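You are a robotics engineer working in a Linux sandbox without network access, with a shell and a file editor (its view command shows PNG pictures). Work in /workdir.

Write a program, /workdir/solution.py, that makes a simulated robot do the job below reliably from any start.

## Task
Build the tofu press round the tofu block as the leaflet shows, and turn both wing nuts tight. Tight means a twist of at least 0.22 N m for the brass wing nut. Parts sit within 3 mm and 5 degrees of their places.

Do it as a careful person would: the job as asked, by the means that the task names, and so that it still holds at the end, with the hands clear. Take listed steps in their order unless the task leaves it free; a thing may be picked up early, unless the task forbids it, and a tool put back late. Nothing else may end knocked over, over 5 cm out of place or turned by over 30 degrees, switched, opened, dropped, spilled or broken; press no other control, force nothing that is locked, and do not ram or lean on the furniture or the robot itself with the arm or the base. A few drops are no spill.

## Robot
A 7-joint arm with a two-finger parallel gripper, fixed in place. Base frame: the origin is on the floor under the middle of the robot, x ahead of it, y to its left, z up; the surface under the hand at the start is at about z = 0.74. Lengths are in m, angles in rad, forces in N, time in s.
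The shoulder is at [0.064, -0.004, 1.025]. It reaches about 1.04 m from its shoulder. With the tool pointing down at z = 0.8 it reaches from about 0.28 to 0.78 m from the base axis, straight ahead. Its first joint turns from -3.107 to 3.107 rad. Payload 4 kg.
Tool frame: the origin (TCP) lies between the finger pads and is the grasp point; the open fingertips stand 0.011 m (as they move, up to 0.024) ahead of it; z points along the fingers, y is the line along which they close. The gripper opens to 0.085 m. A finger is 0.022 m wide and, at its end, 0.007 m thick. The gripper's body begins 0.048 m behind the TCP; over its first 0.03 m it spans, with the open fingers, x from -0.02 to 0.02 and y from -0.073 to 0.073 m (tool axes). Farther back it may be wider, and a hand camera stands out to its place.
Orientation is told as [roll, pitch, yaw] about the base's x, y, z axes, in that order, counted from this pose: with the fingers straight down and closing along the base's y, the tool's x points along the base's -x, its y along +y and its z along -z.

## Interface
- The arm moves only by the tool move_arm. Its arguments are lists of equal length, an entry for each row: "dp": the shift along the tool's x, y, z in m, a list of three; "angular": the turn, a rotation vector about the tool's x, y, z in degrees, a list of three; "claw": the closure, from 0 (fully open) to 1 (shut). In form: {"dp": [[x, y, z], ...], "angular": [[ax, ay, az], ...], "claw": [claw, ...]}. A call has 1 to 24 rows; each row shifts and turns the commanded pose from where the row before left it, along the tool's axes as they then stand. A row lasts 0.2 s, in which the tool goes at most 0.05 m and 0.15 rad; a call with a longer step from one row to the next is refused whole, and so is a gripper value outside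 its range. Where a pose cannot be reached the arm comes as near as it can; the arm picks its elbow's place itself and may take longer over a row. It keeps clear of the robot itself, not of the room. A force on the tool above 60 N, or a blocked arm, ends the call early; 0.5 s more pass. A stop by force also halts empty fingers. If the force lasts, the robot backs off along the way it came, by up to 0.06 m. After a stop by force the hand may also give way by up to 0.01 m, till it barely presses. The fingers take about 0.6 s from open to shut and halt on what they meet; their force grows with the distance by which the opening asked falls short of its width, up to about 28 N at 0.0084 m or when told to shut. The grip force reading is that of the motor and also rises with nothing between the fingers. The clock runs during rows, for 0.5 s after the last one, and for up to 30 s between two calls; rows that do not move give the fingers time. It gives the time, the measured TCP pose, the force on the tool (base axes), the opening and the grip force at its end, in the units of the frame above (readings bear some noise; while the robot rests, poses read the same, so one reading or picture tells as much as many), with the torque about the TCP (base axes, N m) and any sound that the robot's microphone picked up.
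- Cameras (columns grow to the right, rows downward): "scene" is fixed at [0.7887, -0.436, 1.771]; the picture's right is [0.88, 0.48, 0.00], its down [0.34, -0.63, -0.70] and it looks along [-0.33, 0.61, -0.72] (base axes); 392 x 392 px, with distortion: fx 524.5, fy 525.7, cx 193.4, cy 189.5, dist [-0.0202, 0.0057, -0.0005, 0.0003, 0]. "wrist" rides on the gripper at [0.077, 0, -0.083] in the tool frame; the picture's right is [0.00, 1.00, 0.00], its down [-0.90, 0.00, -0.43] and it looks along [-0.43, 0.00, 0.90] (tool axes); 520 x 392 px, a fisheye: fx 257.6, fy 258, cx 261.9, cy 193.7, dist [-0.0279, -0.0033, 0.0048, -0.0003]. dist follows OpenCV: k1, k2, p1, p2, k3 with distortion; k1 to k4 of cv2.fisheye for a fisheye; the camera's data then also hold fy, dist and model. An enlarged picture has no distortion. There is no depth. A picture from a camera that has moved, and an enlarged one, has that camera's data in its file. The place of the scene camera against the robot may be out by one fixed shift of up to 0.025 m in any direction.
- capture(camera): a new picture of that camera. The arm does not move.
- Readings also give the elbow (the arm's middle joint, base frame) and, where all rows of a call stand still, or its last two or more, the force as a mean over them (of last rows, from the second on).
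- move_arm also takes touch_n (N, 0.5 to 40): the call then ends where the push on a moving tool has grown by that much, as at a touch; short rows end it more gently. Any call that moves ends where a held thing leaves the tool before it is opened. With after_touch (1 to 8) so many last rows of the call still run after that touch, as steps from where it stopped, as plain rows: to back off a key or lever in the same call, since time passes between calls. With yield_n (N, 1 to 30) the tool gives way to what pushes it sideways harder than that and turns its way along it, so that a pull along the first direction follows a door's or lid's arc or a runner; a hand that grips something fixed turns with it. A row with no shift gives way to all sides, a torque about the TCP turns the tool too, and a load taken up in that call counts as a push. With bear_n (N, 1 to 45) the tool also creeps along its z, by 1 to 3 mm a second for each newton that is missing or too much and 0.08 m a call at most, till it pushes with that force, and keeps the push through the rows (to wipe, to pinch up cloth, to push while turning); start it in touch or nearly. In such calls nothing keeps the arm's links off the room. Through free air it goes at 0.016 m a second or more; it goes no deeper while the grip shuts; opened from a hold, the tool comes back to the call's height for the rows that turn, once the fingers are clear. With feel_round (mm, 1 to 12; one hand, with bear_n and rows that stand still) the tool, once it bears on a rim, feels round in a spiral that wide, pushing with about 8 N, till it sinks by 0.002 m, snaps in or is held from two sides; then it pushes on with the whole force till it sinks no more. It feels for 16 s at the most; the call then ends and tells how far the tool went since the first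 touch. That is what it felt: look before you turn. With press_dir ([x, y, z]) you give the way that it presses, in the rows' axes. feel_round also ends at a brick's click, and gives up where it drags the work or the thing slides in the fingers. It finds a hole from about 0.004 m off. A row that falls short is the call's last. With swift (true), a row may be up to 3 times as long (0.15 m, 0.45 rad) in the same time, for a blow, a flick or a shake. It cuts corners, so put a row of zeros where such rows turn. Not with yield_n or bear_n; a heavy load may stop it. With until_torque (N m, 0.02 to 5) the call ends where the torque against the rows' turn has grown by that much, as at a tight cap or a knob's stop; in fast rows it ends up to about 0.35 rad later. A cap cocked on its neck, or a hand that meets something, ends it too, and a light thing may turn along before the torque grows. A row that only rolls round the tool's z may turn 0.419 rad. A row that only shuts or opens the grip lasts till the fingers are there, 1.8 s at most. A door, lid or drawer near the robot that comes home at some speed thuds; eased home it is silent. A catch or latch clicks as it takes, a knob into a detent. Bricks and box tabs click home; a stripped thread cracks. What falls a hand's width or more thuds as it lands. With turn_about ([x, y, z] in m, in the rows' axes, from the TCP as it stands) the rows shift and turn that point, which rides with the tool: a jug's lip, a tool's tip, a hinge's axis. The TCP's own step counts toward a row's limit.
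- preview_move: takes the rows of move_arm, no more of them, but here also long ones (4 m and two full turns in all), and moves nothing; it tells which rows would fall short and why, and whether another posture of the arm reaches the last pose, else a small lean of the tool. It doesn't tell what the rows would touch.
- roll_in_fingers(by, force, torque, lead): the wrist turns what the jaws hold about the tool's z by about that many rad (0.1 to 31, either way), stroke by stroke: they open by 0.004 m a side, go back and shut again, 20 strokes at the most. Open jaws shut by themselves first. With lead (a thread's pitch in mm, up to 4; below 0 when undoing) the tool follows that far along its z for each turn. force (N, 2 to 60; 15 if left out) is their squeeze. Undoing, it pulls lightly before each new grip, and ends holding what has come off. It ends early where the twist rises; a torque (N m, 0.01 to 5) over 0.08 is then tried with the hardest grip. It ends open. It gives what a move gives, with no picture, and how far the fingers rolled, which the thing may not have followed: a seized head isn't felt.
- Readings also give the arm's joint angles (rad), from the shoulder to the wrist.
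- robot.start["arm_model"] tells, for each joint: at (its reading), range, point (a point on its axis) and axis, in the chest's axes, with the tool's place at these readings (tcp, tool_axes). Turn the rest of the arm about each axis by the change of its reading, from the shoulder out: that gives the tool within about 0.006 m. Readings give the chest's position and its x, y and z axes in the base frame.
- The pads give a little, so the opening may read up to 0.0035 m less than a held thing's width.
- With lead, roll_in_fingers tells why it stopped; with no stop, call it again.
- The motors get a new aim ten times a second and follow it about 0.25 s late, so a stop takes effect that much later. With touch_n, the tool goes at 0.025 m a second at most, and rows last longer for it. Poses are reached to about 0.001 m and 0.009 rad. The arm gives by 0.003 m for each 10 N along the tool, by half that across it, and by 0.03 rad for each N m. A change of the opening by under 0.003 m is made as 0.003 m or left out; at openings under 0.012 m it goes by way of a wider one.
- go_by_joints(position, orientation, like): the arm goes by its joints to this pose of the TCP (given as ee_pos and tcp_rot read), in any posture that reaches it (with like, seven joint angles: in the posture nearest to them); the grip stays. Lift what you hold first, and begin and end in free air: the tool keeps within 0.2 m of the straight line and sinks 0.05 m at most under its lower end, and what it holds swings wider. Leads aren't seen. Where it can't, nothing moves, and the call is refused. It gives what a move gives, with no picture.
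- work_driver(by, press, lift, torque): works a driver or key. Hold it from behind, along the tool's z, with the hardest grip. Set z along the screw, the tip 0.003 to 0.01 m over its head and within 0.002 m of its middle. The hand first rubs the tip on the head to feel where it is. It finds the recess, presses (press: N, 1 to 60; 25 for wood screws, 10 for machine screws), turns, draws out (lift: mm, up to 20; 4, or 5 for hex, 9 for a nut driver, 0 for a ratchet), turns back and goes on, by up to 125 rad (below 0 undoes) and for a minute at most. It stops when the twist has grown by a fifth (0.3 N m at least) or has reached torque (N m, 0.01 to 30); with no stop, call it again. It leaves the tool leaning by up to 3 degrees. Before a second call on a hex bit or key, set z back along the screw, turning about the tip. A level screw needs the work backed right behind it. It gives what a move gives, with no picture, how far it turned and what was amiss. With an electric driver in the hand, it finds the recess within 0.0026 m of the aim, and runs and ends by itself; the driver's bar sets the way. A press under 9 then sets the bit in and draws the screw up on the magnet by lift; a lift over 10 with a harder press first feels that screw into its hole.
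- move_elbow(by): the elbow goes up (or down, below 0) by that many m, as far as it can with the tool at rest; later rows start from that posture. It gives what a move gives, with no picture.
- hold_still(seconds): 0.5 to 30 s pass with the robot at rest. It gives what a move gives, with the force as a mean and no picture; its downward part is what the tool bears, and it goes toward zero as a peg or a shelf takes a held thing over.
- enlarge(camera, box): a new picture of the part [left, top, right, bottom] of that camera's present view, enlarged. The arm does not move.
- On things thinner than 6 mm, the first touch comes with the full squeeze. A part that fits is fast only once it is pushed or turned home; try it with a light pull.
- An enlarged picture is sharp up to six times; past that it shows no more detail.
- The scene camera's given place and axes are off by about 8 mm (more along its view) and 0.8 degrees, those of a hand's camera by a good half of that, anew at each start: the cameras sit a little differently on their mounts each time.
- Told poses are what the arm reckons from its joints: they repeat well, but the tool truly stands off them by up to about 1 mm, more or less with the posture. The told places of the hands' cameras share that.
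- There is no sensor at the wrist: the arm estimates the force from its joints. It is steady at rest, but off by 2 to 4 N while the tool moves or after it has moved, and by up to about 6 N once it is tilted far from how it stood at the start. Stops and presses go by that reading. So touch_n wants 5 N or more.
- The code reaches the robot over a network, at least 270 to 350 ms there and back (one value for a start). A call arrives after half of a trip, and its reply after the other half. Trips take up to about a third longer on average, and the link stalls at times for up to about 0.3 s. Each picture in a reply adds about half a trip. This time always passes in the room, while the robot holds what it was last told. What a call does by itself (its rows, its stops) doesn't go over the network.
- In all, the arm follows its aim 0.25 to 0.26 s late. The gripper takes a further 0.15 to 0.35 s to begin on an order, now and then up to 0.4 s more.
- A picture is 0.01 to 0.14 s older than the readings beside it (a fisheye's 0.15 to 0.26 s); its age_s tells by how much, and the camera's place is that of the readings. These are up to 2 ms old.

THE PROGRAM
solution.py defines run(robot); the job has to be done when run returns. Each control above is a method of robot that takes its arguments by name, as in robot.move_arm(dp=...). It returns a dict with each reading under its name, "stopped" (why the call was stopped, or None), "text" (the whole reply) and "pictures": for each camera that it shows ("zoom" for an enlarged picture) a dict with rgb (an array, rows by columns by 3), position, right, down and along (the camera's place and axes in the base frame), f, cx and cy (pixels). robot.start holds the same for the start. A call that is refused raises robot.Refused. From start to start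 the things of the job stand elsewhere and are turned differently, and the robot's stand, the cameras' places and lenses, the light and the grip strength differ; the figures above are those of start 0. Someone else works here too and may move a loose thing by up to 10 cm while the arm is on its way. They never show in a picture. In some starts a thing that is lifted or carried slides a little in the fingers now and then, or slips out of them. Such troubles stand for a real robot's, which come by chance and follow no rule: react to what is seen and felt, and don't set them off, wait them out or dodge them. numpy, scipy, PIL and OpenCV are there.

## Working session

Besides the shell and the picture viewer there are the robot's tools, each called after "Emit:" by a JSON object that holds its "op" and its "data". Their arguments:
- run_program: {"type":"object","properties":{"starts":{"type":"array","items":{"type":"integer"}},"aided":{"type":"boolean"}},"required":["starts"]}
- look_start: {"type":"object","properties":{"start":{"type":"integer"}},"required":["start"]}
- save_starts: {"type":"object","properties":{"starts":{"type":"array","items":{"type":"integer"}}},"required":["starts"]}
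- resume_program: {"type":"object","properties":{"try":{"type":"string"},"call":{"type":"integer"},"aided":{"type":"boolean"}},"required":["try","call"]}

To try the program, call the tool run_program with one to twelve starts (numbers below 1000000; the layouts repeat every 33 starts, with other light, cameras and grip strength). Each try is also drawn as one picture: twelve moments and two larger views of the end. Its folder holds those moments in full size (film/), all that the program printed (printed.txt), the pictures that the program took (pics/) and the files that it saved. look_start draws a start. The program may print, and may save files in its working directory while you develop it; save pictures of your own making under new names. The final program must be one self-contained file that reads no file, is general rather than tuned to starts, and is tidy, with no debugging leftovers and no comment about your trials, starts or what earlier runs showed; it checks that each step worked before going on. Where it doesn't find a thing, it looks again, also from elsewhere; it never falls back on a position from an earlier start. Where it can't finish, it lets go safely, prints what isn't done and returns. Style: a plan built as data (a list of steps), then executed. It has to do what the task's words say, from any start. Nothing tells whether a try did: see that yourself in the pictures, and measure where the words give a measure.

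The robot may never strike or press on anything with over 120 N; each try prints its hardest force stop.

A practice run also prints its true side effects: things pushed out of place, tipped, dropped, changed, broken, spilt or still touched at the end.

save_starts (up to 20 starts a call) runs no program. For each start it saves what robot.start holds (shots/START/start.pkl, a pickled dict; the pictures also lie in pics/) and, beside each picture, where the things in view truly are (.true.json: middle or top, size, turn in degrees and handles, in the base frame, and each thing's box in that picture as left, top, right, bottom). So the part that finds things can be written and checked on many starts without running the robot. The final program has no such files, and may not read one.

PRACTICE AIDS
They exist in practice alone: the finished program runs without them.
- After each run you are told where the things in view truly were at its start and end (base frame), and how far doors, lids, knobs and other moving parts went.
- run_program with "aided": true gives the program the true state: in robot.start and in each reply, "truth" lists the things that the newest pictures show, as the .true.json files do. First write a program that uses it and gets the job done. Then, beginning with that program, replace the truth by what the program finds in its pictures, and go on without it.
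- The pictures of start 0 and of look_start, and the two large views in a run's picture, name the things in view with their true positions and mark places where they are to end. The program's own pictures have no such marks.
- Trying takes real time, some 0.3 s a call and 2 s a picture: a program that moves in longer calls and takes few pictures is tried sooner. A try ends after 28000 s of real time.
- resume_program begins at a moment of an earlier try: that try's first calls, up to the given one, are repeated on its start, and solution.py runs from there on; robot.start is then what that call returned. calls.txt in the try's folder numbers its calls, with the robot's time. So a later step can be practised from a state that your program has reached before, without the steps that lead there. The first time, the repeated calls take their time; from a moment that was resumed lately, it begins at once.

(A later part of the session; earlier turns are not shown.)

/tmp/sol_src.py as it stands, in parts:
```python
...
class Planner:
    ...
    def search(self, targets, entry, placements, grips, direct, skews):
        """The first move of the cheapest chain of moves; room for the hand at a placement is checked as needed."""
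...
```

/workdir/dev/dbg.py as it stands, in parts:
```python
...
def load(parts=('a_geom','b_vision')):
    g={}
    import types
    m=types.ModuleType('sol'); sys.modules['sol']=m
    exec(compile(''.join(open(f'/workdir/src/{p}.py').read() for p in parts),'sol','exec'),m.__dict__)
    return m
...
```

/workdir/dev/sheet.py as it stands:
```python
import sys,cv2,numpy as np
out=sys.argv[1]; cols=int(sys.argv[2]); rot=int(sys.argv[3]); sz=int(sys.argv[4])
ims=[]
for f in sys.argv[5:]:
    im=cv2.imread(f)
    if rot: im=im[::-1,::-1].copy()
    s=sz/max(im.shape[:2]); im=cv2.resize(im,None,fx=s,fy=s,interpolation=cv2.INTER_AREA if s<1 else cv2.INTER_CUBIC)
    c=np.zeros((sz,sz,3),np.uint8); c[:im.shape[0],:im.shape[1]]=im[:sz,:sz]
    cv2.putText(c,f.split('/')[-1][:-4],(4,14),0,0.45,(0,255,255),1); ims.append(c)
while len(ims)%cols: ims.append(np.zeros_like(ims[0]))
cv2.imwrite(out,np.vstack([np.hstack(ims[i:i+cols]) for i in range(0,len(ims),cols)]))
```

Emit:
{"op": "run_program", "data": {"starts": [8,9,10], "aided": true}}

```text
start 8: the program ran to its end; ended at 2211 s after 991 calls; force stops 0; side effects: none; picture: runs/035_start8/film.png
truly, at the start (base frame, m): steel press bed middle [0.298, 0.454, 0.805], turned 45.0 degrees; slatted drain board middle [0.504, 0.297, 0.747], turned -55.0 degrees; firm tofu block middle [0.401, 0.155, 0.765], turned -47.0 degrees; long side board middle [0.119, 0.617, 0.78], turned -20.0 degrees; long side board middle [0.136, 0.664, 0.78], turned -20.0 degrees; short end board middle [0.085, 0.523, 0.776], turned -20.0 degrees; short end board middle [0.102, 0.57, 0.776], turned -20.0 degrees; press lid middle [0.619, 0.196, 0.755], turned 142.0 degrees; dark cross bar middle [0.66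, 0.336, 0.747], turned 101.0 degrees; brass wing nut middle [0.329, 0.269, 0.749], turned -175.0 degrees; brass wing nut middle [0.184, 0.34, 0.749], turned -112.0 degrees; blue tofu dish middle [0.401, 0.155, 0.745], turned -44.0 degrees
truly, at the end (base frame, m): steel press bed middle [0.298, 0.454, 0.805], turned 45.0 degrees; firm tofu block middle [0.299, 0.455, 0.792], turned 45.0 degrees; long side board middle [0.273, 0.48, 0.788], turned -135.0 degrees; long side board middle [0.324, 0.429, 0.788], turned -135.0 degrees; short end board middle [0.336, 0.493, 0.792], turned -45.0 degrees; short end board middle [0.26, 0.417, 0.792], turned -44.0 degrees; press lid middle [0.298, 0.455, 0.828], turned -135.0 degrees; dark cross bar middle [0.298, 0.455, 0.851], turned 45.0 degrees; brass wing nut middle [0.236, 0.392, 0.87], turned 130.0 degrees; brass wing nut middle [0.36, 0.517, 0.87], turned 100.0 degrees; board rack middle [0.11, 0.593, 0.749], turned -20.0 degrees; leaflet middle [0.51, 0.707, 0.873], turned -51.0 degrees; blue tofu dish middle [0.401, 0.155, 0.745], turned -44.0 degrees
While fitting the second short board: the short board slipped out of the fingers.
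While fitting the lid: the lid slipped out of the fingers.
A wing nut is down on the bar with a twist of 0.65 N m.
A wing nut is down on the bar with a twist of 0.63 N m.
The press is built and both wing nuts are tight.

start 9: the program ran to its end; ended at 2251 s after 1062 calls; force stops 0; side effects: none; picture: runs/035_start9/film.png
truly, at the start (base frame, m): steel press bed middle [0.426, 0.154, 0.805], turned 178.0 degrees; slatted drain board middle [0.6, 0.103, 0.747], turned 116.0 degrees; firm tofu block middle [0.453, -0.165, 0.765], turned -99.0 degrees; long side board middle [0.637, 0.388, 0.78], turned -102.0 degrees; long side board middle [0.686, 0.378, 0.78], turned -102.0 degrees; short end board middle [0.539, 0.409, 0.776], turned -102.0 degrees; short end board middle [0.588, 0.399, 0.776], turned -102.0 degrees; press lid middle [0.406, -0.372, 0.755], turned 126.0 degrees; dark cross bar middle [0.66, -0.253, 0.747], turned 49.0 degrees; brass wing nut middle [0.321, 0.402, 0.749], turned 122.0 degrees; brass wing nut middle [0.519, 0.259, 0.749], turned -19.0 degrees
truly, at the end (base frame, m): steel press bed middle [0.426, 0.154, 0.805], turned 178.0 degrees; long side board middle [0.424, 0.118, 0.788], turned 177.0 degrees; long side board middle [0.428, 0.19, 0.788], turned -3.0 degrees; short end board middle [0.373, 0.157, 0.792], turned -93.0 degrees; short end board middle [0.48, 0.152, 0.792], turned 87.0 degrees; press lid middle [0.427, 0.154, 0.828], turned 177.0 degrees; dark cross bar middle [0.427, 0.154, 0.851], turned -2.0 degrees; brass wing nut middle [0.338, 0.158, 0.87], turned -88.0 degrees; brass wing nut middle [0.514, 0.15, 0.87], turned -88.0 degrees; board rack middle [0.615, 0.393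, 0.749], turned -102.0 degrees
While fitting the drain board: the drain board does not go into its place.
While fitting the tofu: the tofu slipped out of the fingers.
A wing nut is down on the bar with a twist of 0.57 N m.
A wing nut is down on the bar with a twist of 0.53 N m.
The press is built and both wing nuts are tight.

start 10: the program ran to its end; ended at 2256 s after 1072 calls; force stops 0; side effects: none; picture: runs/035_start10/film.png
truly, at the start (base frame, m): steel press bed middle [0.467, 0.041, 0.805], turned 108.0 degrees; slatted drain board middle [0.27, 0.077, 0.747], turned -71.0 degrees; firm tofu block middle [0.346, -0.31, 0.765], turned -109.0 degrees; long side board middle [0.567, 0.266, 0.78], turned -115.0 degrees; long side board middle [0.612, 0.246, 0.78], turned -115.0 degrees; short end board middle [0.476, 0.308, 0.776], turned -115.0 degrees; short end board middle [0.521, 0.287, 0.776], turned -115.0 degrees; press lid middle [0.531, -0.366, 0.755], turned 76.0 degrees; dark cross bar middle [0.598, -0.172, 0.747], turned -86.0 degrees; brass wing nut middle [0.307, -0.133, 0.749], turned 150.0 degrees; brass wing nut middle [0.263, 0.365, 0.749], turned -144.0 degrees; blue tofu dish middle [0.346, -0.31, 0.745], turned -106.0 degrees
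truly, at the end (base frame, m): steel press bed middle [0.466, 0.039, 0.805], turned 107.0 degrees; long side board middle [0.5, 0.05, 0.788], turned 107.0 degrees; long side board middle [0.431, 0.029, 0.788], turned 107.0 degrees; short end board middle [0.482, -0.012, 0.792], turned -163.0 degrees; short end board middle [0.45, 0.091, 0.792], turned -163.0 degrees; press lid middle [0.466, 0.04, 0.828], turned 107.0 degrees; dark cross bar middle [0.467, 0.039, 0.851], turned -73.0 degrees; brass wing nut middle [0.441, 0.124, 0.87], turned 79.0 degrees; brass wing nut middle [0.491, -0.045, 0.87], turned 55.0 degrees; leaflet middle [0.794, 0.047, 0.873], turned -89.0 degrees; board rack middle [0.544, 0.277, 0.749], turned -115.0 degrees
While fitting the second long board: the long board slipped out of the fingers.
While fitting the cross bar: the cross bar slipped out of the fingers.
A wing nut is down on the bar with a twist of 0.57 N m.
A wing nut is down on the bar with a twist of 0.43 N m.
The press is built and both wing nuts are tight.
```

```bash
cd /workdir; ls runs/035_start9; for s in 8 9 10; do echo "== $s"; grep -E "STEP|TROUBLE|lower stopped|  down|feel|steady|felt| move |shove|REFUSED|coarse|fine|survey|  nut " runs/035_start$s/note.txt | cut -c1-150 | sed -e 's/stopped in row \([0-9]*\): the force.*/r\1/' | awk '{ if ($1=="move") print " move",$2,$3,$4,$5; else print }' | head -120; done | cut -c1-140 > /tmp/o.txt; wc /tmp/o.txt; sed -n 1,200p /tmp/o.txt
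```

```text
calls.txt
film
film.png
log.pkl
note.txt
ov
pics
printed.txt
solution.py
st
 216 1546 9176 /tmp/o.txt
== 8
STEP finding all parts 1
REFUSED go_by_joints it found no way there; nothing moved
  coarse [1.95, 1.47, -7.04, 0.21, -0.02, -0.26]
  fine [1.85, 1.29, -7.79, 0.19, 0.01, -0.12] 0.76
  survey #1 [1.96, 1.18, -8.05, 0.18, 0.0, -0.15]
STEP fitting the drain board 59
 move drain board False 6.72
 move drain board True 0.09
  down 0.0 [1.94, 0.05, 5.75, -0.26, -3.27, 0.13] [1.12, 0.96, -0.11]
  down 0.0 [-0.22, 0.45, 6.14, -0.06, 0.44, 0.03] [1.42, 0.79, 1.51]
STEP fitting the tofu 145
 move tofu True 4.11 4.0
  down 0.0 [0.11, -0.3, -0.22, 0.15, 0.0, -0.13] [1.54, 0.18, -0.34]
STEP fitting the first long board 200
 move long board True 0.24
  down 0.0 [0.42, 0.05, 7.13, -0.07, -0.1, 0.04] [1.46, -0.26, 0.29]
STEP fitting the second long board 253
 move long board True 0.33
  down 0.0 [0.48, 0.13, 7.57, -0.19, -0.01, 0.16] [0.04, 0.16, -0.02]
STEP fitting the first short board 306
 move short board True 0.32
  down 0.0 [0.18, 0.13, 7.61, 0.35, 0.0, 0.21] [1.1, 0.91, 0.59]
STEP fitting the second short board 356
 move short board True 0.26
TROUBLE the short board slipped out of the fingers 365
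STEP fitting the second short board 393
 move short board True 0.26
  down 0.0 [0.13, 0.05, 10.74, -0.05, 0.22, 0.35] [0.48, 0.02, 0.37]
STEP fitting the lid 444
 move lid True 0.15 9.0
TROUBLE the lid slipped out of the fingers 457
STEP fitting the lid 481
 move lid True 0.16 9.0
  down 0.0 [0.57, 0.49, 1.81, 0.14, -0.56, -0.04] [1.64, 1.22, 0.64]
STEP fitting the cross bar 536
 move cross bar True 0.39
  down 0.0 [0.51, 0.22, 0.58, 0.15, -0.07, 0.15] [1.02, 0.25, 0.42]
STEP fitting the first wing nut 592
 move wing nut False 10.22
 move wing nut True 0.18
  down 0.0 [0.34, -0.29, 3.53, 1.52, -0.0, -0.25] [1.23, -2.33, 4.65]
  down 0.0 [0.23, 0.63, 2.73, -0.92, -0.02, 0.2] [0.65, -2.39, 5.15]
STEP tightening the first wing nut 665
  nut #83 0.88 [-0.25, -0.95, -0.51, 0.0, 0.0, 1.03] 125.3
  felt -0.16 [0.31, 0.72] 0.56
  steady [0.44, 0.35, 0.3, 0.29, 0.28]
  steady [0.07, 0.07, 0.07, 0.08, 0.07]
  felt 0.02 [0.36, -0.03, 0.0, 0.33, 0.98] 1.0
  steady [0.68, 0.58, 0.51, 0.47, 0.45]
  steady [-0.11, -0.11, -0.11, -0.12, -0.11]
  nut #84 0.91 [-0.01, -0.61, 0.56, -0.0, 0.0, 7.21] 118.5
STEP fitting the second wing nut 772
 move wing nut False 16.2
 move wing nut False 9.26
 move wing nut True 0.92
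  lower stopped r4
  feel [-0.2, -0.2, -0.2] [2.01, 0.59, 6.83] 056, 0.337, -0.068, 2.063, -0.052, 0.503, 0.232]
  down 2.11 [0.85, 0.31, 2.49, -0.85, -0.03, -0.9] [2.01, 0.59, 6.83]
STEP tightening the second wing nut 862
  nut #102 0.87 [-0.23, 0.06, 0.5, -0.0, -0.01, -2.17] 125.87
  felt -0.13 [0.08, 0.05, 0.66] 0.53
  steady [-0.11, -0.11, -0.1, -0.11, -0.11]
  steady [-0.11, -0.11, -0.12, -0.11, -0.11]
  felt -0.19 [0.44, 0.19, 0.85] 0.66
  steady [0.12, 1.05, 0.58, 0.46, 0.05]
  steady [-0.18, -0.18, -0.18, -0.18, -0.17]
  nut #103 0.89 [-0.46, -0.47, 0.52, 0.0, 0.0, 4.13] 118.6
STEP checking the finished press 965
== 9
STEP finding all parts 1
  coarse [-0.63, -1.42, -9.99, 0.56, -0.66, 0.26]
  fine [-0.1, -1.57, -11.47, 0.58, -0.76, 0.23] 0.79
  survey #1 [0.4, -1.52, -11.56, 0.6, -0.85, 0.28]
STEP fitting the drain board 54
 move drain board True 0.6
  down 0.0 [-0.85, -0.34, 6.41, 0.18, 1.0, -0.1] [1.38, -1.23, 2.18]
  down 0.0 [-0.82, 0.03, 6.85, -0.05, 1.01, 0.07] [0.62, 0.7, 2.13]
  down 0.0 [-0.56, -0.74, 5.82, 0.01, 0.64, 0.06] [0.72, 0.04, 1.37]
  down 0.0 [-0.08, 0.67, 6.49, 0.12, 2.4, -0.09] [0.36, -0.37, 1.48]
  down 0.0 [-1.1, 0.2, 6.44, 0.32, 1.74, -0.01] [0.42, 0.96, 2.46]
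  down 0.0 [-0.55, 0.21, 6.51, 0.25, 1.17, -0.04] [0.57, -0.17, 1.49]
TROUBLE the drain board does not go into its place 140
  lower stopped r12
STEP fitting the drain board 197
 move drain board True 0.33
  down 0.0 [-0.29, 0.26, 6.56, -0.03, 1.32, 0.15] [0.46, 0.52, 0.89]
  down 0.0 [0.36, 0.33, 5.66, 0.1, 0.45, -0.02] [1.23, -0.47, 1.46]
STEP fitting the tofu 264
 move tofu True 0.12 9.0
TROUBLE the tofu slipped out of the fingers 276
STEP fitting the tofu 297
 move tofu True 0.12 9.0
  down 0.0 [-0.65, 0.19, 0.92, -0.27, 0.03, -0.19] [0.24, -0.5, -0.77]
STEP fitting the first long board 351
 move long board True 0.49
  down 0.0 [0.25, -0.36, 7.84, 0.06, 0.09, 0.1] [1.31, -0.5, -0.11]
STEP fitting the second long board 404
 move long board True 6.22
  down 0.0 [0.49, 0.29, 7.16, -0.04, -0.21, 0.12] [0.77, -0.49, 0.39]
STEP fitting the first short board 461
 move short board True 0.62
  down 0.0 [0.17, -0.44, 9.2, -0.15, 0.29, -0.0] [0.77, 0.15, -0.23]
STEP fitting the second short board 514
 move short board True 0.73
  down 0.0 [-0.33, -0.63, 9.87, -0.36, 0.09, -0.15] [0.54, -1.27, 0.56]
STEP fitting the lid 570
 move lid True 0.07 9.0
  down 0.0 [-1.14, 0.32, 1.32, 0.13, 0.14, -0.17] [1.01, 0.07, 0.53]
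STEP fitting the cross bar 628
 move cross bar True 0.23
  down 0.0 [0.14, -0.34, 1.0, 0.03, 0.23, 0.13] [1.75, 0.08, -0.96]
STEP fitting the first wing nut 685
 move wing nut False 11.21
 move wing nut True 0.13
  lower stopped r4
  feel [-1.9, -0.8, -5.6] [0.48, -1.98, 6.5]  of: [4.538, -4.538]
  down 6.71 [0.55, -1.59, 1.5, -0.0, -0.23, -0.1] [0.48, -1.98, 6.5]
STEP tightening the first wing nut 758
  nut #102 0.95 [0.1, -0.07, 0.58, 0.0, -0.0, -2.01] 125.56
  felt 0.07 [0.5, 0.71] 0.78
  steady [0.62, 0.56, 0.54, 0.52, 0.51]
  steady [-0.02, -0.02, -0.02, -0.02, -0.02]
  nut #103 0.87 [-0.28, -0.57, 0.19, 0.0, 0.0, 5.44] 118.26
STEP fitting the second wing nut 843
 move wing nut False 17.21
 move wing nut False 9.3
 move wing nut True 0.13
  lower stopped r4
  feel [-1.3, -0.3, -5.5] [-0.32, -1.84, 5.45] .189, -3.84]
  down 6.33 [-0.03, -1.51, 1.74, 0.59, -0.02, 0.18] [-0.32, -1.84, 5.45]
STEP tightening the second wing nut 934
  nut #121 0.79 [0.2, 0.48, -0.15, -0.01, -0.01, -1.4] 124.73
  felt 0.0 [0.65] 0.65
  steady [0.59, 0.58, 0.04, 0.04, 0.04]
  steady [0.0, -0.01, 0.0, 0.0, 0.0]
  felt -0.14 [0.33, 0.67] 0.53
  steady [0.5, 0.48, 0.46, 0.43, 0.42]
  steady [-0.07, -0.07, -0.07, -0.07, -0.07]
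  nut #122 0.89 [0.06, 0.15, 0.24, -0.0, 0.0, 8.62] 118.17
STEP checking the finished press 1036
== 10
STEP finding all parts 1
  coarse [2.58, 1.96, 1.96, 0.14, -0.01, -0.15]
  fine [2.22, 1.43, 2.52, 0.03, 0.08, -0.28] 0.71
  survey #1 [2.1, 1.57, 2.19, 0.06, 0.1, -0.31]
STEP fitting the drain board 52
 move drain board False 8.31
 move drain board True 0.8
  down 0.0 [0.39, 0.56, 4.83, -0.36, 0.92, -0.35] [-0.3, 1.4, 0.09]
STEP fitting the tofu 128
 move tofu True 0.15 9.0
  down 0.0 [0.02, -0.48, 1.05, -0.33, -0.03, 0.05] [0.27, 1.71, -2.64]
STEP fitting the first long board 174
 move long board True 0.18
  down 0.0 [-0.02, 0.67, 8.2, 0.23, -0.42, -0.14] [-1.08, -0.51, -0.22]
STEP fitting the second long board 223
 move long board True 0.19
TROUBLE the long board slipped out of the fingers 232
STEP fitting the second long board 261
 move long board True 0.19
  down 0.0 [0.16, -0.37, 7.02, 0.03, -0.03, -0.19] [-0.32, 0.87, 0.74]
STEP fitting the first short board 310
 move short board True 0.23
  down 0.0 [0.03, 0.55, 9.15, 0.1, -0.01, 0.34] [-1.02, 0.46, -0.83]
STEP fitting the second short board 354
 move short board True 0.25
  down 0.0 [-0.46, 0.35, 9.37, -0.02, -0.03, 0.09] [-1.01, 0.12, -0.81]
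STEP fitting the lid 397
 move lid True 0.22 9.0
  down 0.0 [-0.99, 0.23, 1.9, 0.38, 0.75, -0.13] [0.61, -0.43, 0.94]
STEP fitting the cross bar 445
 move cross bar True 0.21
TROUBLE the cross bar slipped out of the fingers 461
STEP fitting the cross bar 486
 move cross bar True 0.21
  down 0.0 [-0.21, 0.36, -0.01, -0.03, -0.28, 0.11] [-0.56, 1.11, 5.47]
STEP fitting the first wing nut 541
 move wing nut False 8.83
REFUSED go_by_joints it found no way there; nothing moved
 move wing nut True 0.07
  lower stopped r5
  down -0.36 [-0.43, 1.18, 0.61, -0.36, 0.19, -0.04] [-1.44, 0.13, 1.05]
STEP fitting the lid 607
 move wing nut False 5.7
 move cross bar False 6.33
 move lid True 0.2 9.0
  down 0.0 [-0.93, 0.29, 2.3, -0.21, 0.59, 0.03] [-0.89, -0.15, -0.02]
STEP fitting the cross bar 699
 move cross bar True 0.13
  down 0.0 [0.61, 0.21, 0.14, 0.16, -0.18, -0.02] [0.07, 0.29, -0.88]
STEP fitting the first wing nut 753
 move wing nut True 0.08
  lower stopped r4
  feel [-2.2, -0.5, -5.5] [-1.9, -0.88, 5.49]  z of: [4.014, -4.189]
  down 5.45 [-0.34, 0.73, 0.86, -0.74, 0.02, -0.06] [-1.9, -0.88, 5.49]
STEP tightening the first wing nut 795
  nut #115 0.82 [-0.23, -0.79, 0.54, -0.0, 0.0, -0.14] 126.57
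  felt -0.03 [0.1, 0.5, 0.63] 0.6
  steady [0.39, 0.33, 0.3, 0.32, 0.32]
```

View /workdir/runs/035_start9/film.png

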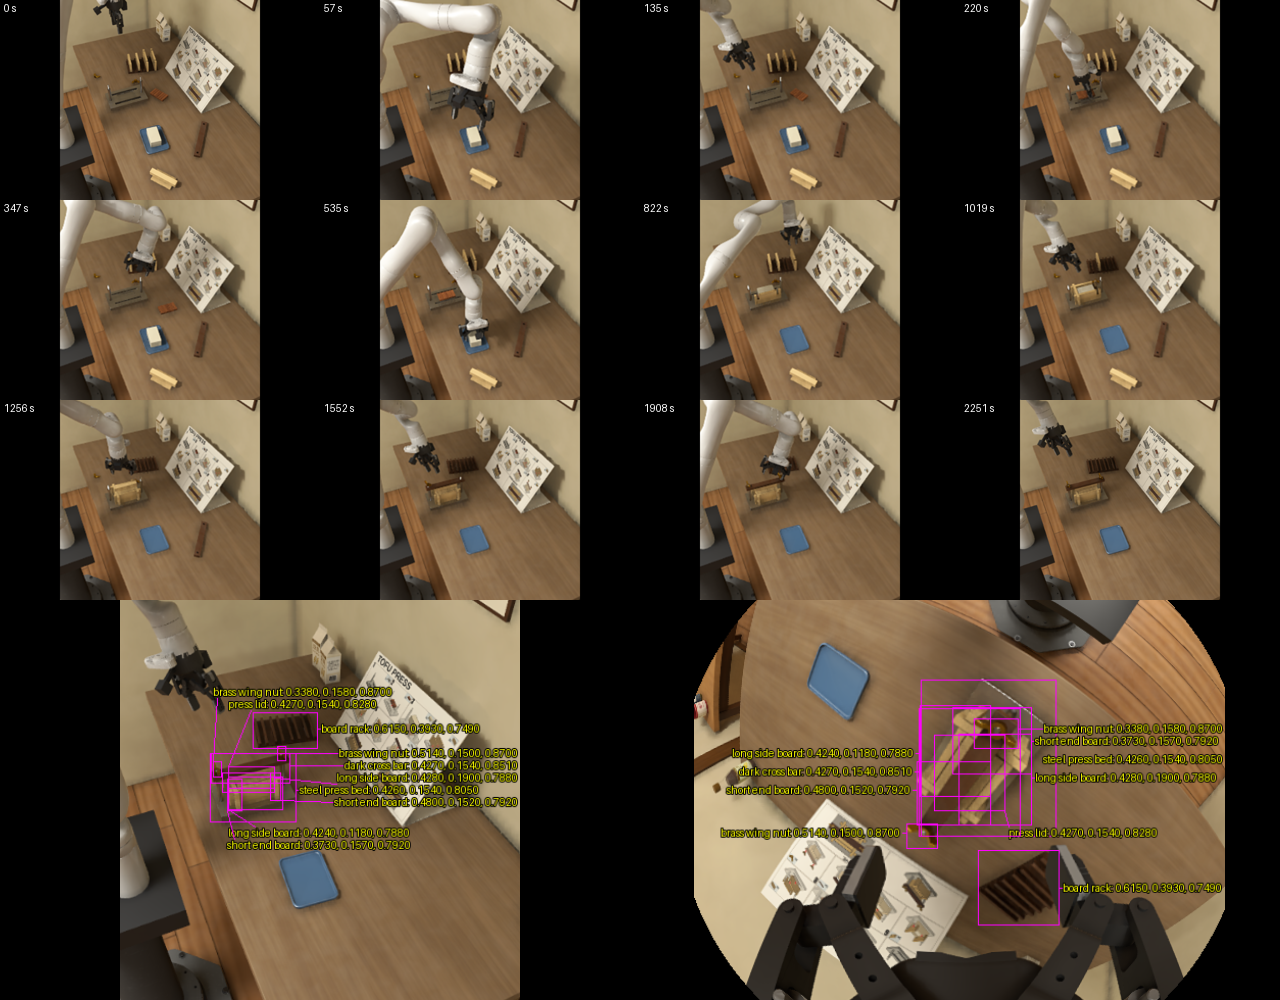

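```bash
cd /workdir && sed -n '/STEP fitting the drain board 54/,/STEP fitting the tofu 264/p' runs/035_start9/note.txt | grep -v -E "cand|confirm" | cut -c1-200 | head -70; echo; sed -n '/STEP fitting the first wing nut 541/,/STEP fitting the cross bar 699/p' runs/035_start10/note.txt | grep -E "seated|STEP|review" | cut -c1-200; python3 - <<'EOF'
import pickle,re
for s in (8,9,10):
    log=pickle.load(open(f'/workdir/runs/035_start{s}/log.pkl','rb'))
    print(s,[(i,l) for i,(n,k,r) in enumerate(log) if not isinstance(r,str) for l in r.get('text','').split('\n') if re.search('sound|thud|crack|click|micro',l)][:20])
EOF
```

```text
STEP fitting the drain board 54
 move drain board True 0.6 9.0 [600.75, 102.02, 739.98, -0.25, 0.09, 115.98] [426.8, 153.59, 757.58, -0.09, -0.02, 177.46] [-12.69, 0.0, 24.81, -0.0, -165.0, -0.0]
  posture [0.84, 0.84, 1.03, 1.42, -0.5, 1.13, -0.96] [0.31, 0.66, 0.0, 1.39, 0.3, 1.07, -1.57]
  measure #2 drain board 0.97 [-0.02, -0.31, 0.06, -0.05, -0.08, 0.2]
  grip drain board 51.5 None [1.51, 0.22, -0.1]
  measure #3 drain board 0.88 [0.76, 0.97, 0.1, -0.05, 0.7, 0.29]
  posture [0.19, 0.31, -0.33, 1.98, 0.29, 0.73, -0.75] [0.45, 0.29, 0.0, 1.98, 0.13, 0.71, -0.6]
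  measure #4 drain board 0.95 [0.15, 0.01, -0.33, -0.08, -0.4, -0.01]
  bed #5 [0.14, 0.36, 0.12, 0.02, -0.06, 0.01] [0.88, 0.55] [-0.11, 0.02, 0.15, -0.1, 0.27, -0.14] [0.8, 0.21]
  bed #6 [0.12, 0.06, -0.17, 0.0, 0.0, -0.04] [0.83, 0.66] [-0.34, -0.11, 0.48, -0.05, 0.33, 0.11] [0.89, 0.29]
  at entry [1.18, -0.39, 11.93, 0.19, 0.08, -0.11] 3.5
  bed #7 [0.03, -0.1, 0.31, -0.0, -0.0, 0.03] [0.75, 0.78] [-0.63, 0.33, 2.15, 0.1, 0.75, 0.01] [0.91, 0.3]
  down 0.0 [-0.85, -0.34, 6.41, 0.18, 1.0, -0.1] [1.38, -1.23, 2.18]
  bed #8 [0.01, 0.0, 0.05, 0.0, 0.0, -0.01] [0.76, 0.71] [0.55, -0.27, -2.04, 0.02, -0.39, 0.03] [0.94, 0.29]
  bed #9 [-0.39, 0.2, -0.23, 0.0, -0.0, -0.03] [0.82, 0.7] [0.04, -0.02, -0.06, -0.02, 0.01, -0.0] [0.81, 0.29]
  at entry [1.29, 0.03, 12.21, 0.0, -0.24, -0.1] 3.5
  bed #10 [0.31, -0.12, 0.2, -0.01, -0.0, 0.04] [0.72, 0.77] [-0.66, 0.16, 2.2, 0.11, 1.08, 0.17] [0.88, 0.3]
  down 0.0 [-0.82, 0.03, 6.85, -0.05, 1.01, 0.07] [0.62, 0.7, 2.13]
  bed #11 [0.24, -0.1, -0.08, 0.01, 0.0, -0.01] [0.79, 0.74] [0.58, -0.42, -2.13, 0.11, -0.63, 0.12] [0.94, 0.29]
  bed #12 [-0.26, -0.05, -0.1, 0.0, -0.0, -0.03] [0.85, 0.71] [0.22, 0.06, -0.28, 0.02, -0.46, -0.09] [0.92, 0.29]
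  at entry [0.55, 0.15, 12.21, -0.19, 0.15, 0.21] 3.5
  bed #13 [0.14, -0.05, 0.16, -0.01, 0.0, 0.01] [0.74, 0.8] [-0.46, -0.45, 1.85, 0.09, 0.43, -0.11] [0.92, 0.3]
  down 0.0 [-0.56, -0.74, 5.82, 0.01, 0.64, 0.06] [0.72, 0.04, 1.37]
  bed #14 [-0.11, 0.36, -0.27, 0.01, -0.0, -0.01] [0.81, 0.72] [0.45, 0.37, -1.89, -0.01, -0.19, 0.03] [0.85, 0.29]
  bed #15 [-0.05, 0.08, 0.03, -0.0, -0.0, -0.03] [0.76, 0.71] [-0.04, 0.11, 0.0, 0.0, -0.09, 0.01] [0.88, 0.29]
  at entry [1.03, 0.16, 11.68, 0.4, 0.07, 0.15] 3.5
  bed #16 [-0.66, -0.27, 0.02, 0.0, 0.0, 0.19] [0.76, 0.78] [-0.82, 0.42, 2.49, 0.14, 2.04, -0.03] [0.91, 0.3]
  down 0.0 [-0.08, 0.67, 6.49, 0.12, 2.4, -0.09] [0.36, -0.37, 1.48]
  bed #17 [0.89, -0.02, -0.0, -0.0, -0.0, -0.16] [0.77, 0.74] [0.74, -0.31, -2.26, -0.04, -1.29, 0.0] [0.92, 0.29]
  bed #18 [-0.18, 0.01, 0.25, -0.0, 0.0, 0.03] [0.78, 0.71] [0.18, -0.13, -0.3, 0.01, -0.5, 0.03] [0.91, 0.29]
  at entry [0.69, -0.07, 12.12, 0.22, 0.15, 0.06] 3.5
  bed #19 [0.15, -0.09, -0.12, -0.0, -0.0, 0.03] [0.74, 0.8] [-0.75, 0.22, 2.35, 0.1, 1.53, -0.04] [0.81, 0.3]
  down 0.0 [-1.1, 0.2, 6.44, 0.32, 1.74, -0.01] [0.42, 0.96, 2.46]
  bed #20 [-0.15, -0.06, -0.06, 0.0, -0.0, -0.08] [0.8, 0.76] [0.66, 0.07, -2.1, -0.09, -0.93, -0.16] [0.89, 0.29]
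  bed #21 [-0.06, 0.4, -0.18, -0.0, -0.0, -0.02] [0.83, 0.74] [0.1, -0.2, -0.22, -0.05, -0.44, 0.13] [0.85, 0.29]
  at entry [0.91, 0.27, 11.38, 0.06, 0.09, 0.07] 4.0
  bed #22 [0.06, -0.36, 0.3, -0.0, 0.0, 0.05] [0.74, 0.78] [-0.7, -0.22, 2.2, 0.08, 0.97, -0.04] [0.88, 0.3]
  down 0.0 [-0.55, 0.21, 6.51, 0.25, 1.17, -0.04] [0.57, -0.17, 1.49]
TROUBLE the drain board does not go into its place 140
  lower stopped stopped in row 12: the force on the tool changed by as much as was asked; the commanded pose now lies on the row's line, as far along as the tool got [0.7, 0.8, 1.2] [0.89, 0.2, -2.68,
  posture [0.51, 0.28, 0.61, 1.89, -0.13, 0.7, -1.94] [0.04, 0.26, 0.0, 1.87, 0.16, 0.7, -2.23]
  posture [-0.58, 0.68, -0.46, 1.17, -0.04, 1.32, -0.28] [-0.35, 0.63, -0.0, 1.18, -0.33, 1.36, -0.09]
  posture [-0.4, 0.52, -0.35, 1.35, -0.05, 1.2, 1.16] [-0.19, 0.49, -0.0, 1.36, -0.25, 1.22, 1.31]
  found drain board 2.2 [599.54, -9.79, 739.6, -0.33, -0.02, 177.34]
  review #23
  posture [0.52, 0.58, 0.78, 1.52, -0.55, 1.51, -1.74] [0.04, 0.5, 0.0, 1.51, -0.23, 1.37, -2.08]
  posture [-0.51, 0.21, -0.85, 1.85, 0.0, 0.96, 0.73] [0.21, 0.13, 0.0, 1.87, -0.22, 0.98, 0.95]
  posture [0.46, 0.2, -0.44, 1.89, 0.44, 1.15, 2.59] [0.83, 0.18, 0.0, 1.89, 0.36, 1.12, 2.68]
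  review #24
STEP fitting the drain board 197
 move drain board True 0.33 9.0 [599.53, -9.79, 739.59, -0.36, -0.02, 177.35] [426.64, 153.67, 757.97, -0.07, 0.03, 177.47] [-12.69, 0.0, 24.81, -0.0, -165.0, -0.0]
  posture [0.42, 0.59, 0.68, 1.66, -0.54, 0.8, 0.42] [-0.01, 0.53, -0.0, 1.64, 0.01, 0.71, -0.04]
  measure #25 drain board 0.9 [-0.08, 0.34, -0.05, -0.01, 0.07, 0.09]
  grip drain board 51.5 None [1.37, 0.24, -1.0]
  measure #26 drain board 0.93 [2.68, 0.72, -0.46, -0.05, -0.16, -0.15]
  measure #27 drain board 0.94 [-0.09, 0.08, 0.12, 0.08, 0.09, -0.03]
  bed #28 [-0.15, 0.55, -0.12, -0.02, -0.04, 0.01] [0.89, 0.54] [-0.01, -0.01, -0.26, 0.06, -0.28, 0.02] [0.91, 0.21]
  bed #29 [0.05, 0.02, -0.23, 0.0, -0.0, -0.05] [0.8, 0.66] [-2.21, 0.05, 1.44, -0.09, 1.01, -0.01] [0.89, 0.3]
  bed #30 [0.05, -0.01, -0.04, 0.01, -0.0, 0.03] [0.84, 0.69] [-0.05, -0.21, 0.1, 0.04, -0.05, 0.26] [0.93, 0.3]
  at entry [1.19, 0.2, 11.61, -0.12, 0.06, 0.29] 4.0
  bed #31 [0.22, -0.16, 0.23, -0.01, 0.0, 0.01] [0.8, 0.79] [-0.77, 0.12, 2.46, 0.09, 1.2, -0.12] [0.9, 0.3]
  down 0.0 [-0.29, 0.26, 6.56, -0.03, 1.32, 0.15] [0.46, 0.52, 0.89]
  bed #32 [0.09, 0.01, -0.21, 0.01, 0.0, -0.06] [0.76, 0.72] [0.77, -0.12, -2.4, 0.05, -0.7, 0.11] [0.93, 0.3]
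  bed #33 [-0.09, 0.18, 0.06, 0.01, 0.0, 0.03] [0.78, 0.71] [0.1, -0.09, -0.1, 0.01, -0.27, 0.02] [0.87, 0.3]
  at entry [0.93, -0.17, 12.23, -0.24, -0.22, -0.27] 4.0
  bed #34 [-0.01, -0.17, 0.4, -0.01, -0.0, 0.02] [0.75, 0.81] [-0.27, -0.33, 1.65, 0.08, 0.15, -0.08] [0.9, 0.3]
  down 0.0 [0.36, 0.33, 5.66, 0.1, 0.45, -0.02] [1.23, -0.47, 1.46]
  posture [0.34, 0.52, 0.4, 1.61, -0.42, 1.33, -1.9] [0.08, 0.5, 0.0, 1.6, -0.25, 1.27, -2.08]
  posture [-0.42, 0.24, -0.73, 2.03, -0.02, 0.76, 0.77] [0.2, 0.17, 0.0, 2.05, -0.26, 0.78, 1.02]
  posture [0.43, 0.3, -0.45, 1.96, 0.54, 1.02, 2.49] [0.8, 0.27, 0.0, 1.97, 0.4, 0.96, 2.64]

STEP fitting the first wing nut 541
  seated cross bar 0.06 [0.84, 0.84, 0.84, 0.84] [-0.2, 0.79, 104.68, -0.65, -0.19, 0.28]
  seated lid 0.15 [0.63, 0.7, 0.7, 0.7] [-0.35, -0.29, 76.33, 0.57, -1.16, 179.97]
  seated long board 0.16 [0.85, 0.86, 0.86, 0.85] [-0.52, -36.51, 13.94, -1.21, -0.41, -179.82]
  seated long board 0.12 [0.79, 0.78, 0.78, 0.78] [-0.26, 35.66, 14.34, -0.03, -0.05, 0.09]
  seated short board 0.15 [0.77, 0.8, 0.8, 0.81] [54.15, -0.09, 23.25, 0.24, -0.61, -90.01]
  seated short board 0.14 [0.8, 0.82, 0.82, 0.82] [-54.44, -0.81, 22.95, -0.03, -0.02, -89.77]
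  seated wing nut 0.06 [0.71, 0.75, 0.75, 0.74] [87.11, -0.07, 125.73, 1.26, 0.54, 149.32]
  review #82
STEP fitting the lid 607
  seated lid 0.07 [0.83, 0.84, 0.78, 0.84] [-0.01, 0.45, 73.47, -0.23, -1.08, 179.74]
  seated long board 0.12 [0.91, 0.9, 0.91, 0.9] [0.39, -36.24, 13.78, 0.11, 0.02, -179.82]
  seated long board 0.11 [0.84, 0.84, 0.83, 0.84] [-0.3, 35.68, 14.08, 0.01, -0.14, 0.09]
  seated short board 0.14 [0.81, 0.83, 0.83, 0.83] [54.02, -0.24, 22.4, 0.45, -0.35, -89.82]
  seated short board 0.12 [0.95, 0.96, 0.95, 0.95] [-54.24, -0.34, 22.28, 0.45, 0.25, -89.91]
  review #99
STEP fitting the cross bar 699
8 []
9 []
10 [(460, 'heard: thud')]
```

```bash
cd /workdir && python3 - <<'EOF'
import pickle,numpy as np
log=pickle.load(open('runs/035_start9/log.pkl','rb'))
for i in range(60,104):
    n,k,r=log[i]
    if isinstance(r,str): continue
    if r.get('truth'):
        for t in r['truth']:
            if 'drain' in t['name']: print(i,n,t['centre'],t['yaw'],t.get('tilt'),t.get('foot_top_z'))
    else: print(i,n,r.get('ee_pos'),r.get('wrist_force'),r.get('mean force'))
EOF
ls runs/035_start9/ov | grep -E "^00[678]"; python3 dev/sheet.py /tmp/a.png 2 0 640 runs/035_start9/ov/006_0.jpg runs/035_start9/ov/007_0.jpg
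```

```text
60 go_by_joints [0.6, 0.103, 0.747] 116.0 0 [0.74, 0.754]
61 move_arm [0.6, 0.103, 0.747] 116.0 0 [0.74, 0.754]
62 enlarge [0.6, 0.103, 0.747] 116.0 0 [0.74, 0.754]
63 move_arm [0.6, 0.103, 0.747] 116.0 0 [0.74, 0.754]
64 move_arm [0.6, 0.103, 0.747] 116.0 0 [0.74, 0.754]
65 move_arm [0.601, 0.103, 0.747] 116.0 0 [0.74, 0.754]
66 move_arm [0.6, 0.103, 0.782] 116.0 0 [0.775, 0.789]
67 enlarge [0.6, 0.103, 0.782] 116.0 0 [0.775, 0.789]
68 enlarge [0.6, 0.103, 0.782] 116.0 0 [0.775, 0.789]
69 move_arm [0.425, 0.154, 0.904] 177.0 5 [0.894, 0.915]
70 move_arm [0.425, 0.154, 0.904] 177.0 5 [0.894, 0.915]
71 go_by_joints [0.425, 0.155, 0.904] 177.0 5 [0.894, 0.915]
72 move_arm [0.424, 0.154, 0.808] 178.0 5 [0.797, 0.819]
73 enlarge [0.425, 0.154, 0.808] 178.0 5 [0.798, 0.819]
74 enlarge [0.425, 0.154, 0.809] 178.0 5 [0.798, 0.819]
75 enlarge [0.425, 0.154, 0.809] 178.0 5 [0.798, 0.819]
76 enlarge [0.425, 0.154, 0.809] 178.0 5 [0.798, 0.819]
77 move_arm [0.425, 0.154, 0.778] 178.0 5 [0.767, 0.788]
78 enlarge [0.425, 0.154, 0.778] 178.0 5 [0.767, 0.789]
79 enlarge [0.425, 0.154, 0.778] 178.0 5 [0.767, 0.789]
80 move_arm [0.424, 0.154, 0.776] 177.0 5 [0.765, 0.787]
81 move_arm [0.425, 0.155, 0.769] 177.0 5 [0.758, 0.78]
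82 enlarge [0.425, 0.155, 0.769] 177.0 5 [0.758, 0.779]
83 enlarge [0.425, 0.155, 0.769] 177.0 5 [0.758, 0.779]
84 move_arm [0.424, 0.155, 0.773] 177.0 5 [0.762, 0.784]
85 move_arm [0.424, 0.155, 0.774] 177.0 5 [0.763, 0.785]
86 enlarge [0.424, 0.155, 0.774] 177.0 5 [0.763, 0.785]
87 enlarge [0.424, 0.155, 0.774] 177.0 5 [0.763, 0.785]
88 move_arm [0.424, 0.154, 0.777] 177.0 5 [0.765, 0.788]
89 enlarge [0.424, 0.154, 0.777] 177.0 5 [0.765, 0.788]
90 enlarge [0.424, 0.154, 0.776] 177.0 5 [0.765, 0.788]
91 move_arm [0.424, 0.154, 0.776] 177.0 5 [0.765, 0.788]
92 move_arm [0.425, 0.154, 0.769] 177.0 5 [0.758, 0.78]
93 enlarge [0.425, 0.154, 0.769] 177.0 5 [0.758, 0.78]
94 enlarge [0.425, 0.154, 0.769] 177.0 5 [0.758, 0.78]
95 move_arm [0.424, 0.155, 0.773] 177.0 5 [0.762, 0.784]
96 move_arm [0.424, 0.153, 0.774] 177.0 6 [0.762, 0.786]
97 enlarge [0.424, 0.153, 0.774] 177.0 6 [0.762, 0.786]
98 enlarge [0.424, 0.153, 0.774] 177.0 6 [0.762, 0.786]
99 move_arm [0.424, 0.153, 0.776] 177.0 5 [0.765, 0.787]
100 enlarge [0.424, 0.153, 0.776] 177.0 5 [0.765, 0.787]
101 enlarge [0.424, 0.153, 0.776] 177.0 5 [0.765, 0.787]
102 move_arm [0.425, 0.153, 0.777] 177.0 5 [0.766, 0.788]
103 move_arm [0.425, 0.153, 0.769] 177.0 5 [0.758, 0.779]
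006_0.jpg
006_1.jpg
007_0.jpg
007_1.jpg
008_0.jpg
008_1.jpg
```

View /tmp/a.png

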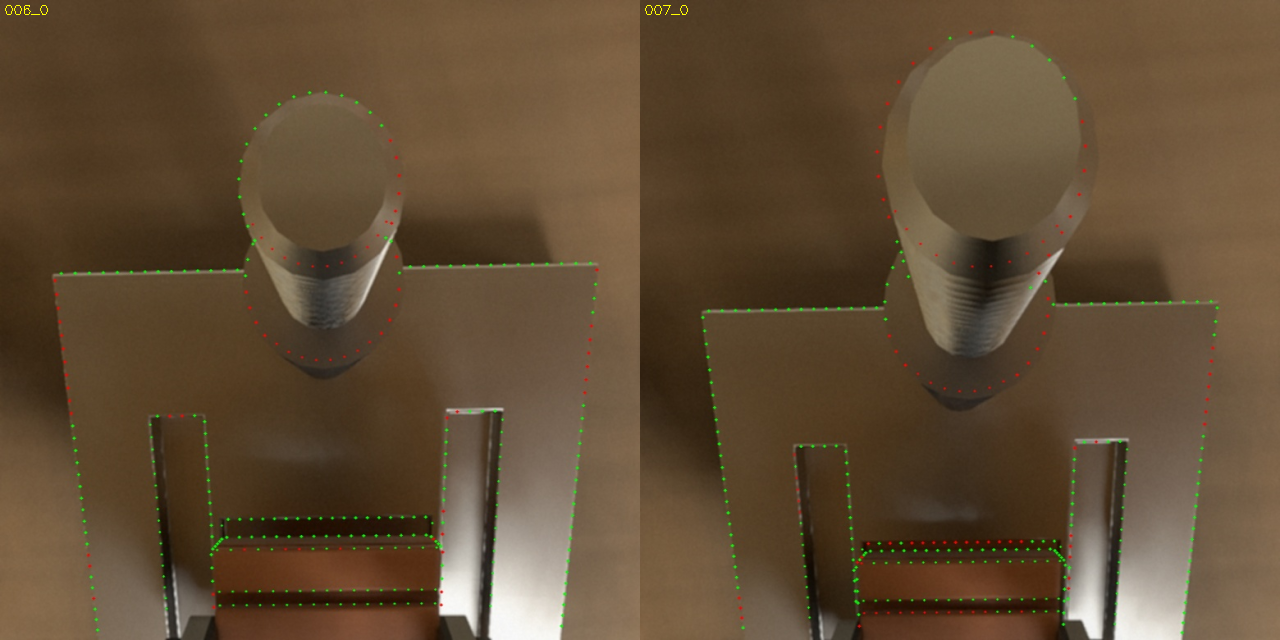

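```bash
cd /workdir && sed -n '/move drain board True/,/STEP fitting the tofu/p' runs/035_start8/note.txt | grep -E "  bed|entry|down|seated"| cut -c1-170; python3 - <<'EOF'
import pickle,numpy as np
log=pickle.load(open('runs/035_start8/log.pkl','rb'))
last=None
for i in range(95,130):
    n,k,r=log[i]
    if isinstance(r,str): continue
    for t in r.get('truth') or []:
        x=(t['centre'],t['yaw'],t.get('tilt'),t.get('foot_top_z'))
        if 'drain' in t['name'] and x!=last: print(i,n,*x); last=x
log=pickle.load(open('runs/035_start10/log.pkl','rb'))
for i in range(430,640):
    n,k,r=log[i]
    if isinstance(r,str): continue
    for t in r.get('truth') or []:
        x=(t['centre'],t['yaw'],t.get('tilt'),t.get('foot_top_z'))
        if 'lid' in t['name'] and x!=last: print(i,n,*x); last=x
EOF
grep "seated lid" runs/035_start*/note.txt | cut -c1-150; ls runs/035_start10/ov | grep ^082;  python3 dev/sheet.py /tmp/a.png 2 0 640 runs/035_start10/ov/082_[123].jpg
```

```text
  bed #10 [-0.12, -0.36, -0.09, 0.01, 0.15, -0.08] [0.88, 0.53] [0.14, 0.12, -0.86, 0.03, 2.8, 0.05] [0.82, 0.17]
  bed #11 [0.03, 0.07, -0.02, 0.01, -0.0, 0.1] [0.81, 0.68] [0.2, 0.05, 0.2, -0.02, -0.45, 0.04] [0.92, 0.23]
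  at entry [-1.1, 0.16, 11.37, -0.23, 0.15, -0.1] 3.5
  bed #12 [-0.34, 0.23, -0.02, 0.01, -0.0, -0.09] [0.84, 0.82] [1.87, 0.54, 2.19, -0.02, -3.42, 0.13] [0.97, 0.29]
  down 0.0 [1.94, 0.05, 5.75, -0.26, -3.27, 0.13] [1.12, 0.96, -0.11]
  bed #13 [-0.02, -0.11, 0.04, -0.02, 0.0, 0.06] [0.84, 0.71] [0.11, -0.25, 0.16, 0.05, -0.05, -0.08] [0.84, 0.29]
  at entry [-0.49, -0.73, 12.38, -0.01, 0.17, -0.07] 4.5
  bed #14 [-0.03, -0.0, 0.14, 0.0, 0.0, -0.03] [0.74, 0.81] [0.16, 0.2, 1.26, -0.04, 0.49, -0.04] [0.88, 0.28]
  down 0.0 [-0.22, 0.45, 6.14, -0.06, 0.44, 0.03] [1.42, 0.79, 1.51]
  seated drain board 0.08 [0.82, 0.8, 0.8, 0.81] [0.3, -0.53, 18.33, 0.02, 0.05, -0.02]
95 move_arm [0.49, 0.339, 0.781] 30.0 0 [0.774, 0.788]
98 move_arm [0.298, 0.455, 0.904] 45.0 5 [0.893, 0.915]
99 move_arm [0.298, 0.454, 0.809] 45.0 5 [0.798, 0.82]
104 move_arm [0.298, 0.454, 0.779] 45.0 1 [0.771, 0.787]
107 move_arm [0.298, 0.454, 0.778] 45.0 2 [0.769, 0.786]
108 move_arm [0.299, 0.454, 0.77] 45.0 2 [0.761, 0.778]
111 move_arm [0.299, 0.454, 0.776] 45.0 2 [0.768, 0.785]
112 move_arm [0.297, 0.452, 0.776] 45.0 5 [0.765, 0.787]
116 move_arm [0.296, 0.452, 0.769] 45.0 5 [0.758, 0.78]
119 move_arm [0.299, 0.455, 0.769] 45.0 5 [0.758, 0.78]
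120 move_arm [0.299, 0.455, 0.765] 45.0 0 [0.758, 0.772]
430 move_arm [0.468, 0.041, 0.828] 108.0 0 [0.813, 0.843]
616 move_arm [0.466, 0.04, 0.828] 107.0 0 [0.813, 0.844]
runs/035_start10/note.txt:  seated lid 0.07 [0.79, 0.8, 0.8, 0.8] [-0.08, 0.04, 73.54, -0.17, -1.01, 179.86]
runs/035_start10/note.txt:  seated lid 0.09 [0.75, 0.76, 0.74, 0.76] [-0.46, 1.82, 72.92, 0.29, -4.53, 179.87]
runs/035_start10/note.txt:  seated lid 0.15 [0.81, 0.67, 0.66, 0.67] [0.01, -0.36, 73.21, -0.04, -0.02, 179.79]
runs/035_start10/note.txt:  seated lid 0.15 [0.63, 0.7, 0.7, 0.7] [-0.35, -0.29, 76.33, 0.57, -1.16, 179.97]
runs/035_start10/note.txt:  seated lid 0.07 [0.83, 0.84, 0.78, 0.84] [-0.01, 0.45, 73.47, -0.23, -1.08, 179.74]
runs/035_start10/note.txt:  seated lid 0.15 [0.81, 0.76, 0.76, 0.76] [0.17, 0.11, 73.26, 0.03, -0.09, 179.72]
runs/035_start10/note.txt:  seated lid 0.15 [0.62, 0.84, 0.53, 0.85] [-0.54, 0.45, 74.63, 0.03, -0.55, 179.86]
runs/035_start10/note.txt:  seated lid 0.15 [0.62, 0.67, 0.68, 0.68] [-0.55, 0.8, 75.17, -0.49, -2.76, 179.84]
runs/035_start10/note.txt:  seated lid 0.15 [0.57, 0.64, 0.69, 0.64] [-0.18, 1.3, 75.01, 0.45, 2.75, -179.93]
runs/035_start8/note.txt:  seated lid 0.07 [0.81, 0.84, 0.82, 0.82] [0.13, 0.35, 74.07, -0.1, -0.44, -0.0]
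runs/035_start8/note.txt:  seated lid 0.16 [0.68, 0.71, 0.75, 0.71] [0.22, 0.32, 74.49, 0.53, -0.06, 0.07]
runs/035_start8/note.txt:  seated lid 0.15 [0.67, 0.76, 0.71, 0.75] [-0.1, 0.37, 74.71, 1.06, -0.17, 0.01]
runs/035_start8/note.txt:  seated lid 0.16 [0.68, 0.74, 0.69, 0.75] [0.19, 0.16, 74.51, 0.44, -0.08, 0.03]
runs/035_start8/note.txt:  seated lid 0.19 [0.75, 0.6, 0.78, 0.77] [-0.07, 0.53, 74.37, -0.45, -0.12, -0.09]
runs/035_start9/note.txt:  seated lid 0.07 [0.86, 0.85, 0.85, 0.88] [-1.12, -0.18, 73.48, -0.09, 0.24, -0.28]
runs/035_start9/note.txt:  seated lid 0.16 [0.77, 0.86, 0.91, 0.91] [-0.92, -0.03, 74.91, 1.92, 0.3, -0.2]
runs/035_start9/note.txt:  seated lid 0.16 [0.77, 0.86, 0.54, 0.85] [-0.62, -0.49, 74.94, -1.53, 0.52, -0.28]
runs/035_start9/note.txt:  seated lid 0.16 [0.73, 0.82, 0.57, 0.82] [-1.02, -0.05, 74.08, 0.32, 0.6, -0.29]
runs/035_start9/note.txt:  seated lid 0.18 [0.71, 0.68, 0.67, 0.68] [-0.48, -0.34, 73.28, 0.06, 0.05, -0.18]
082_0.jpg
082_1.jpg
082_2.jpg
082_3.jpg
```

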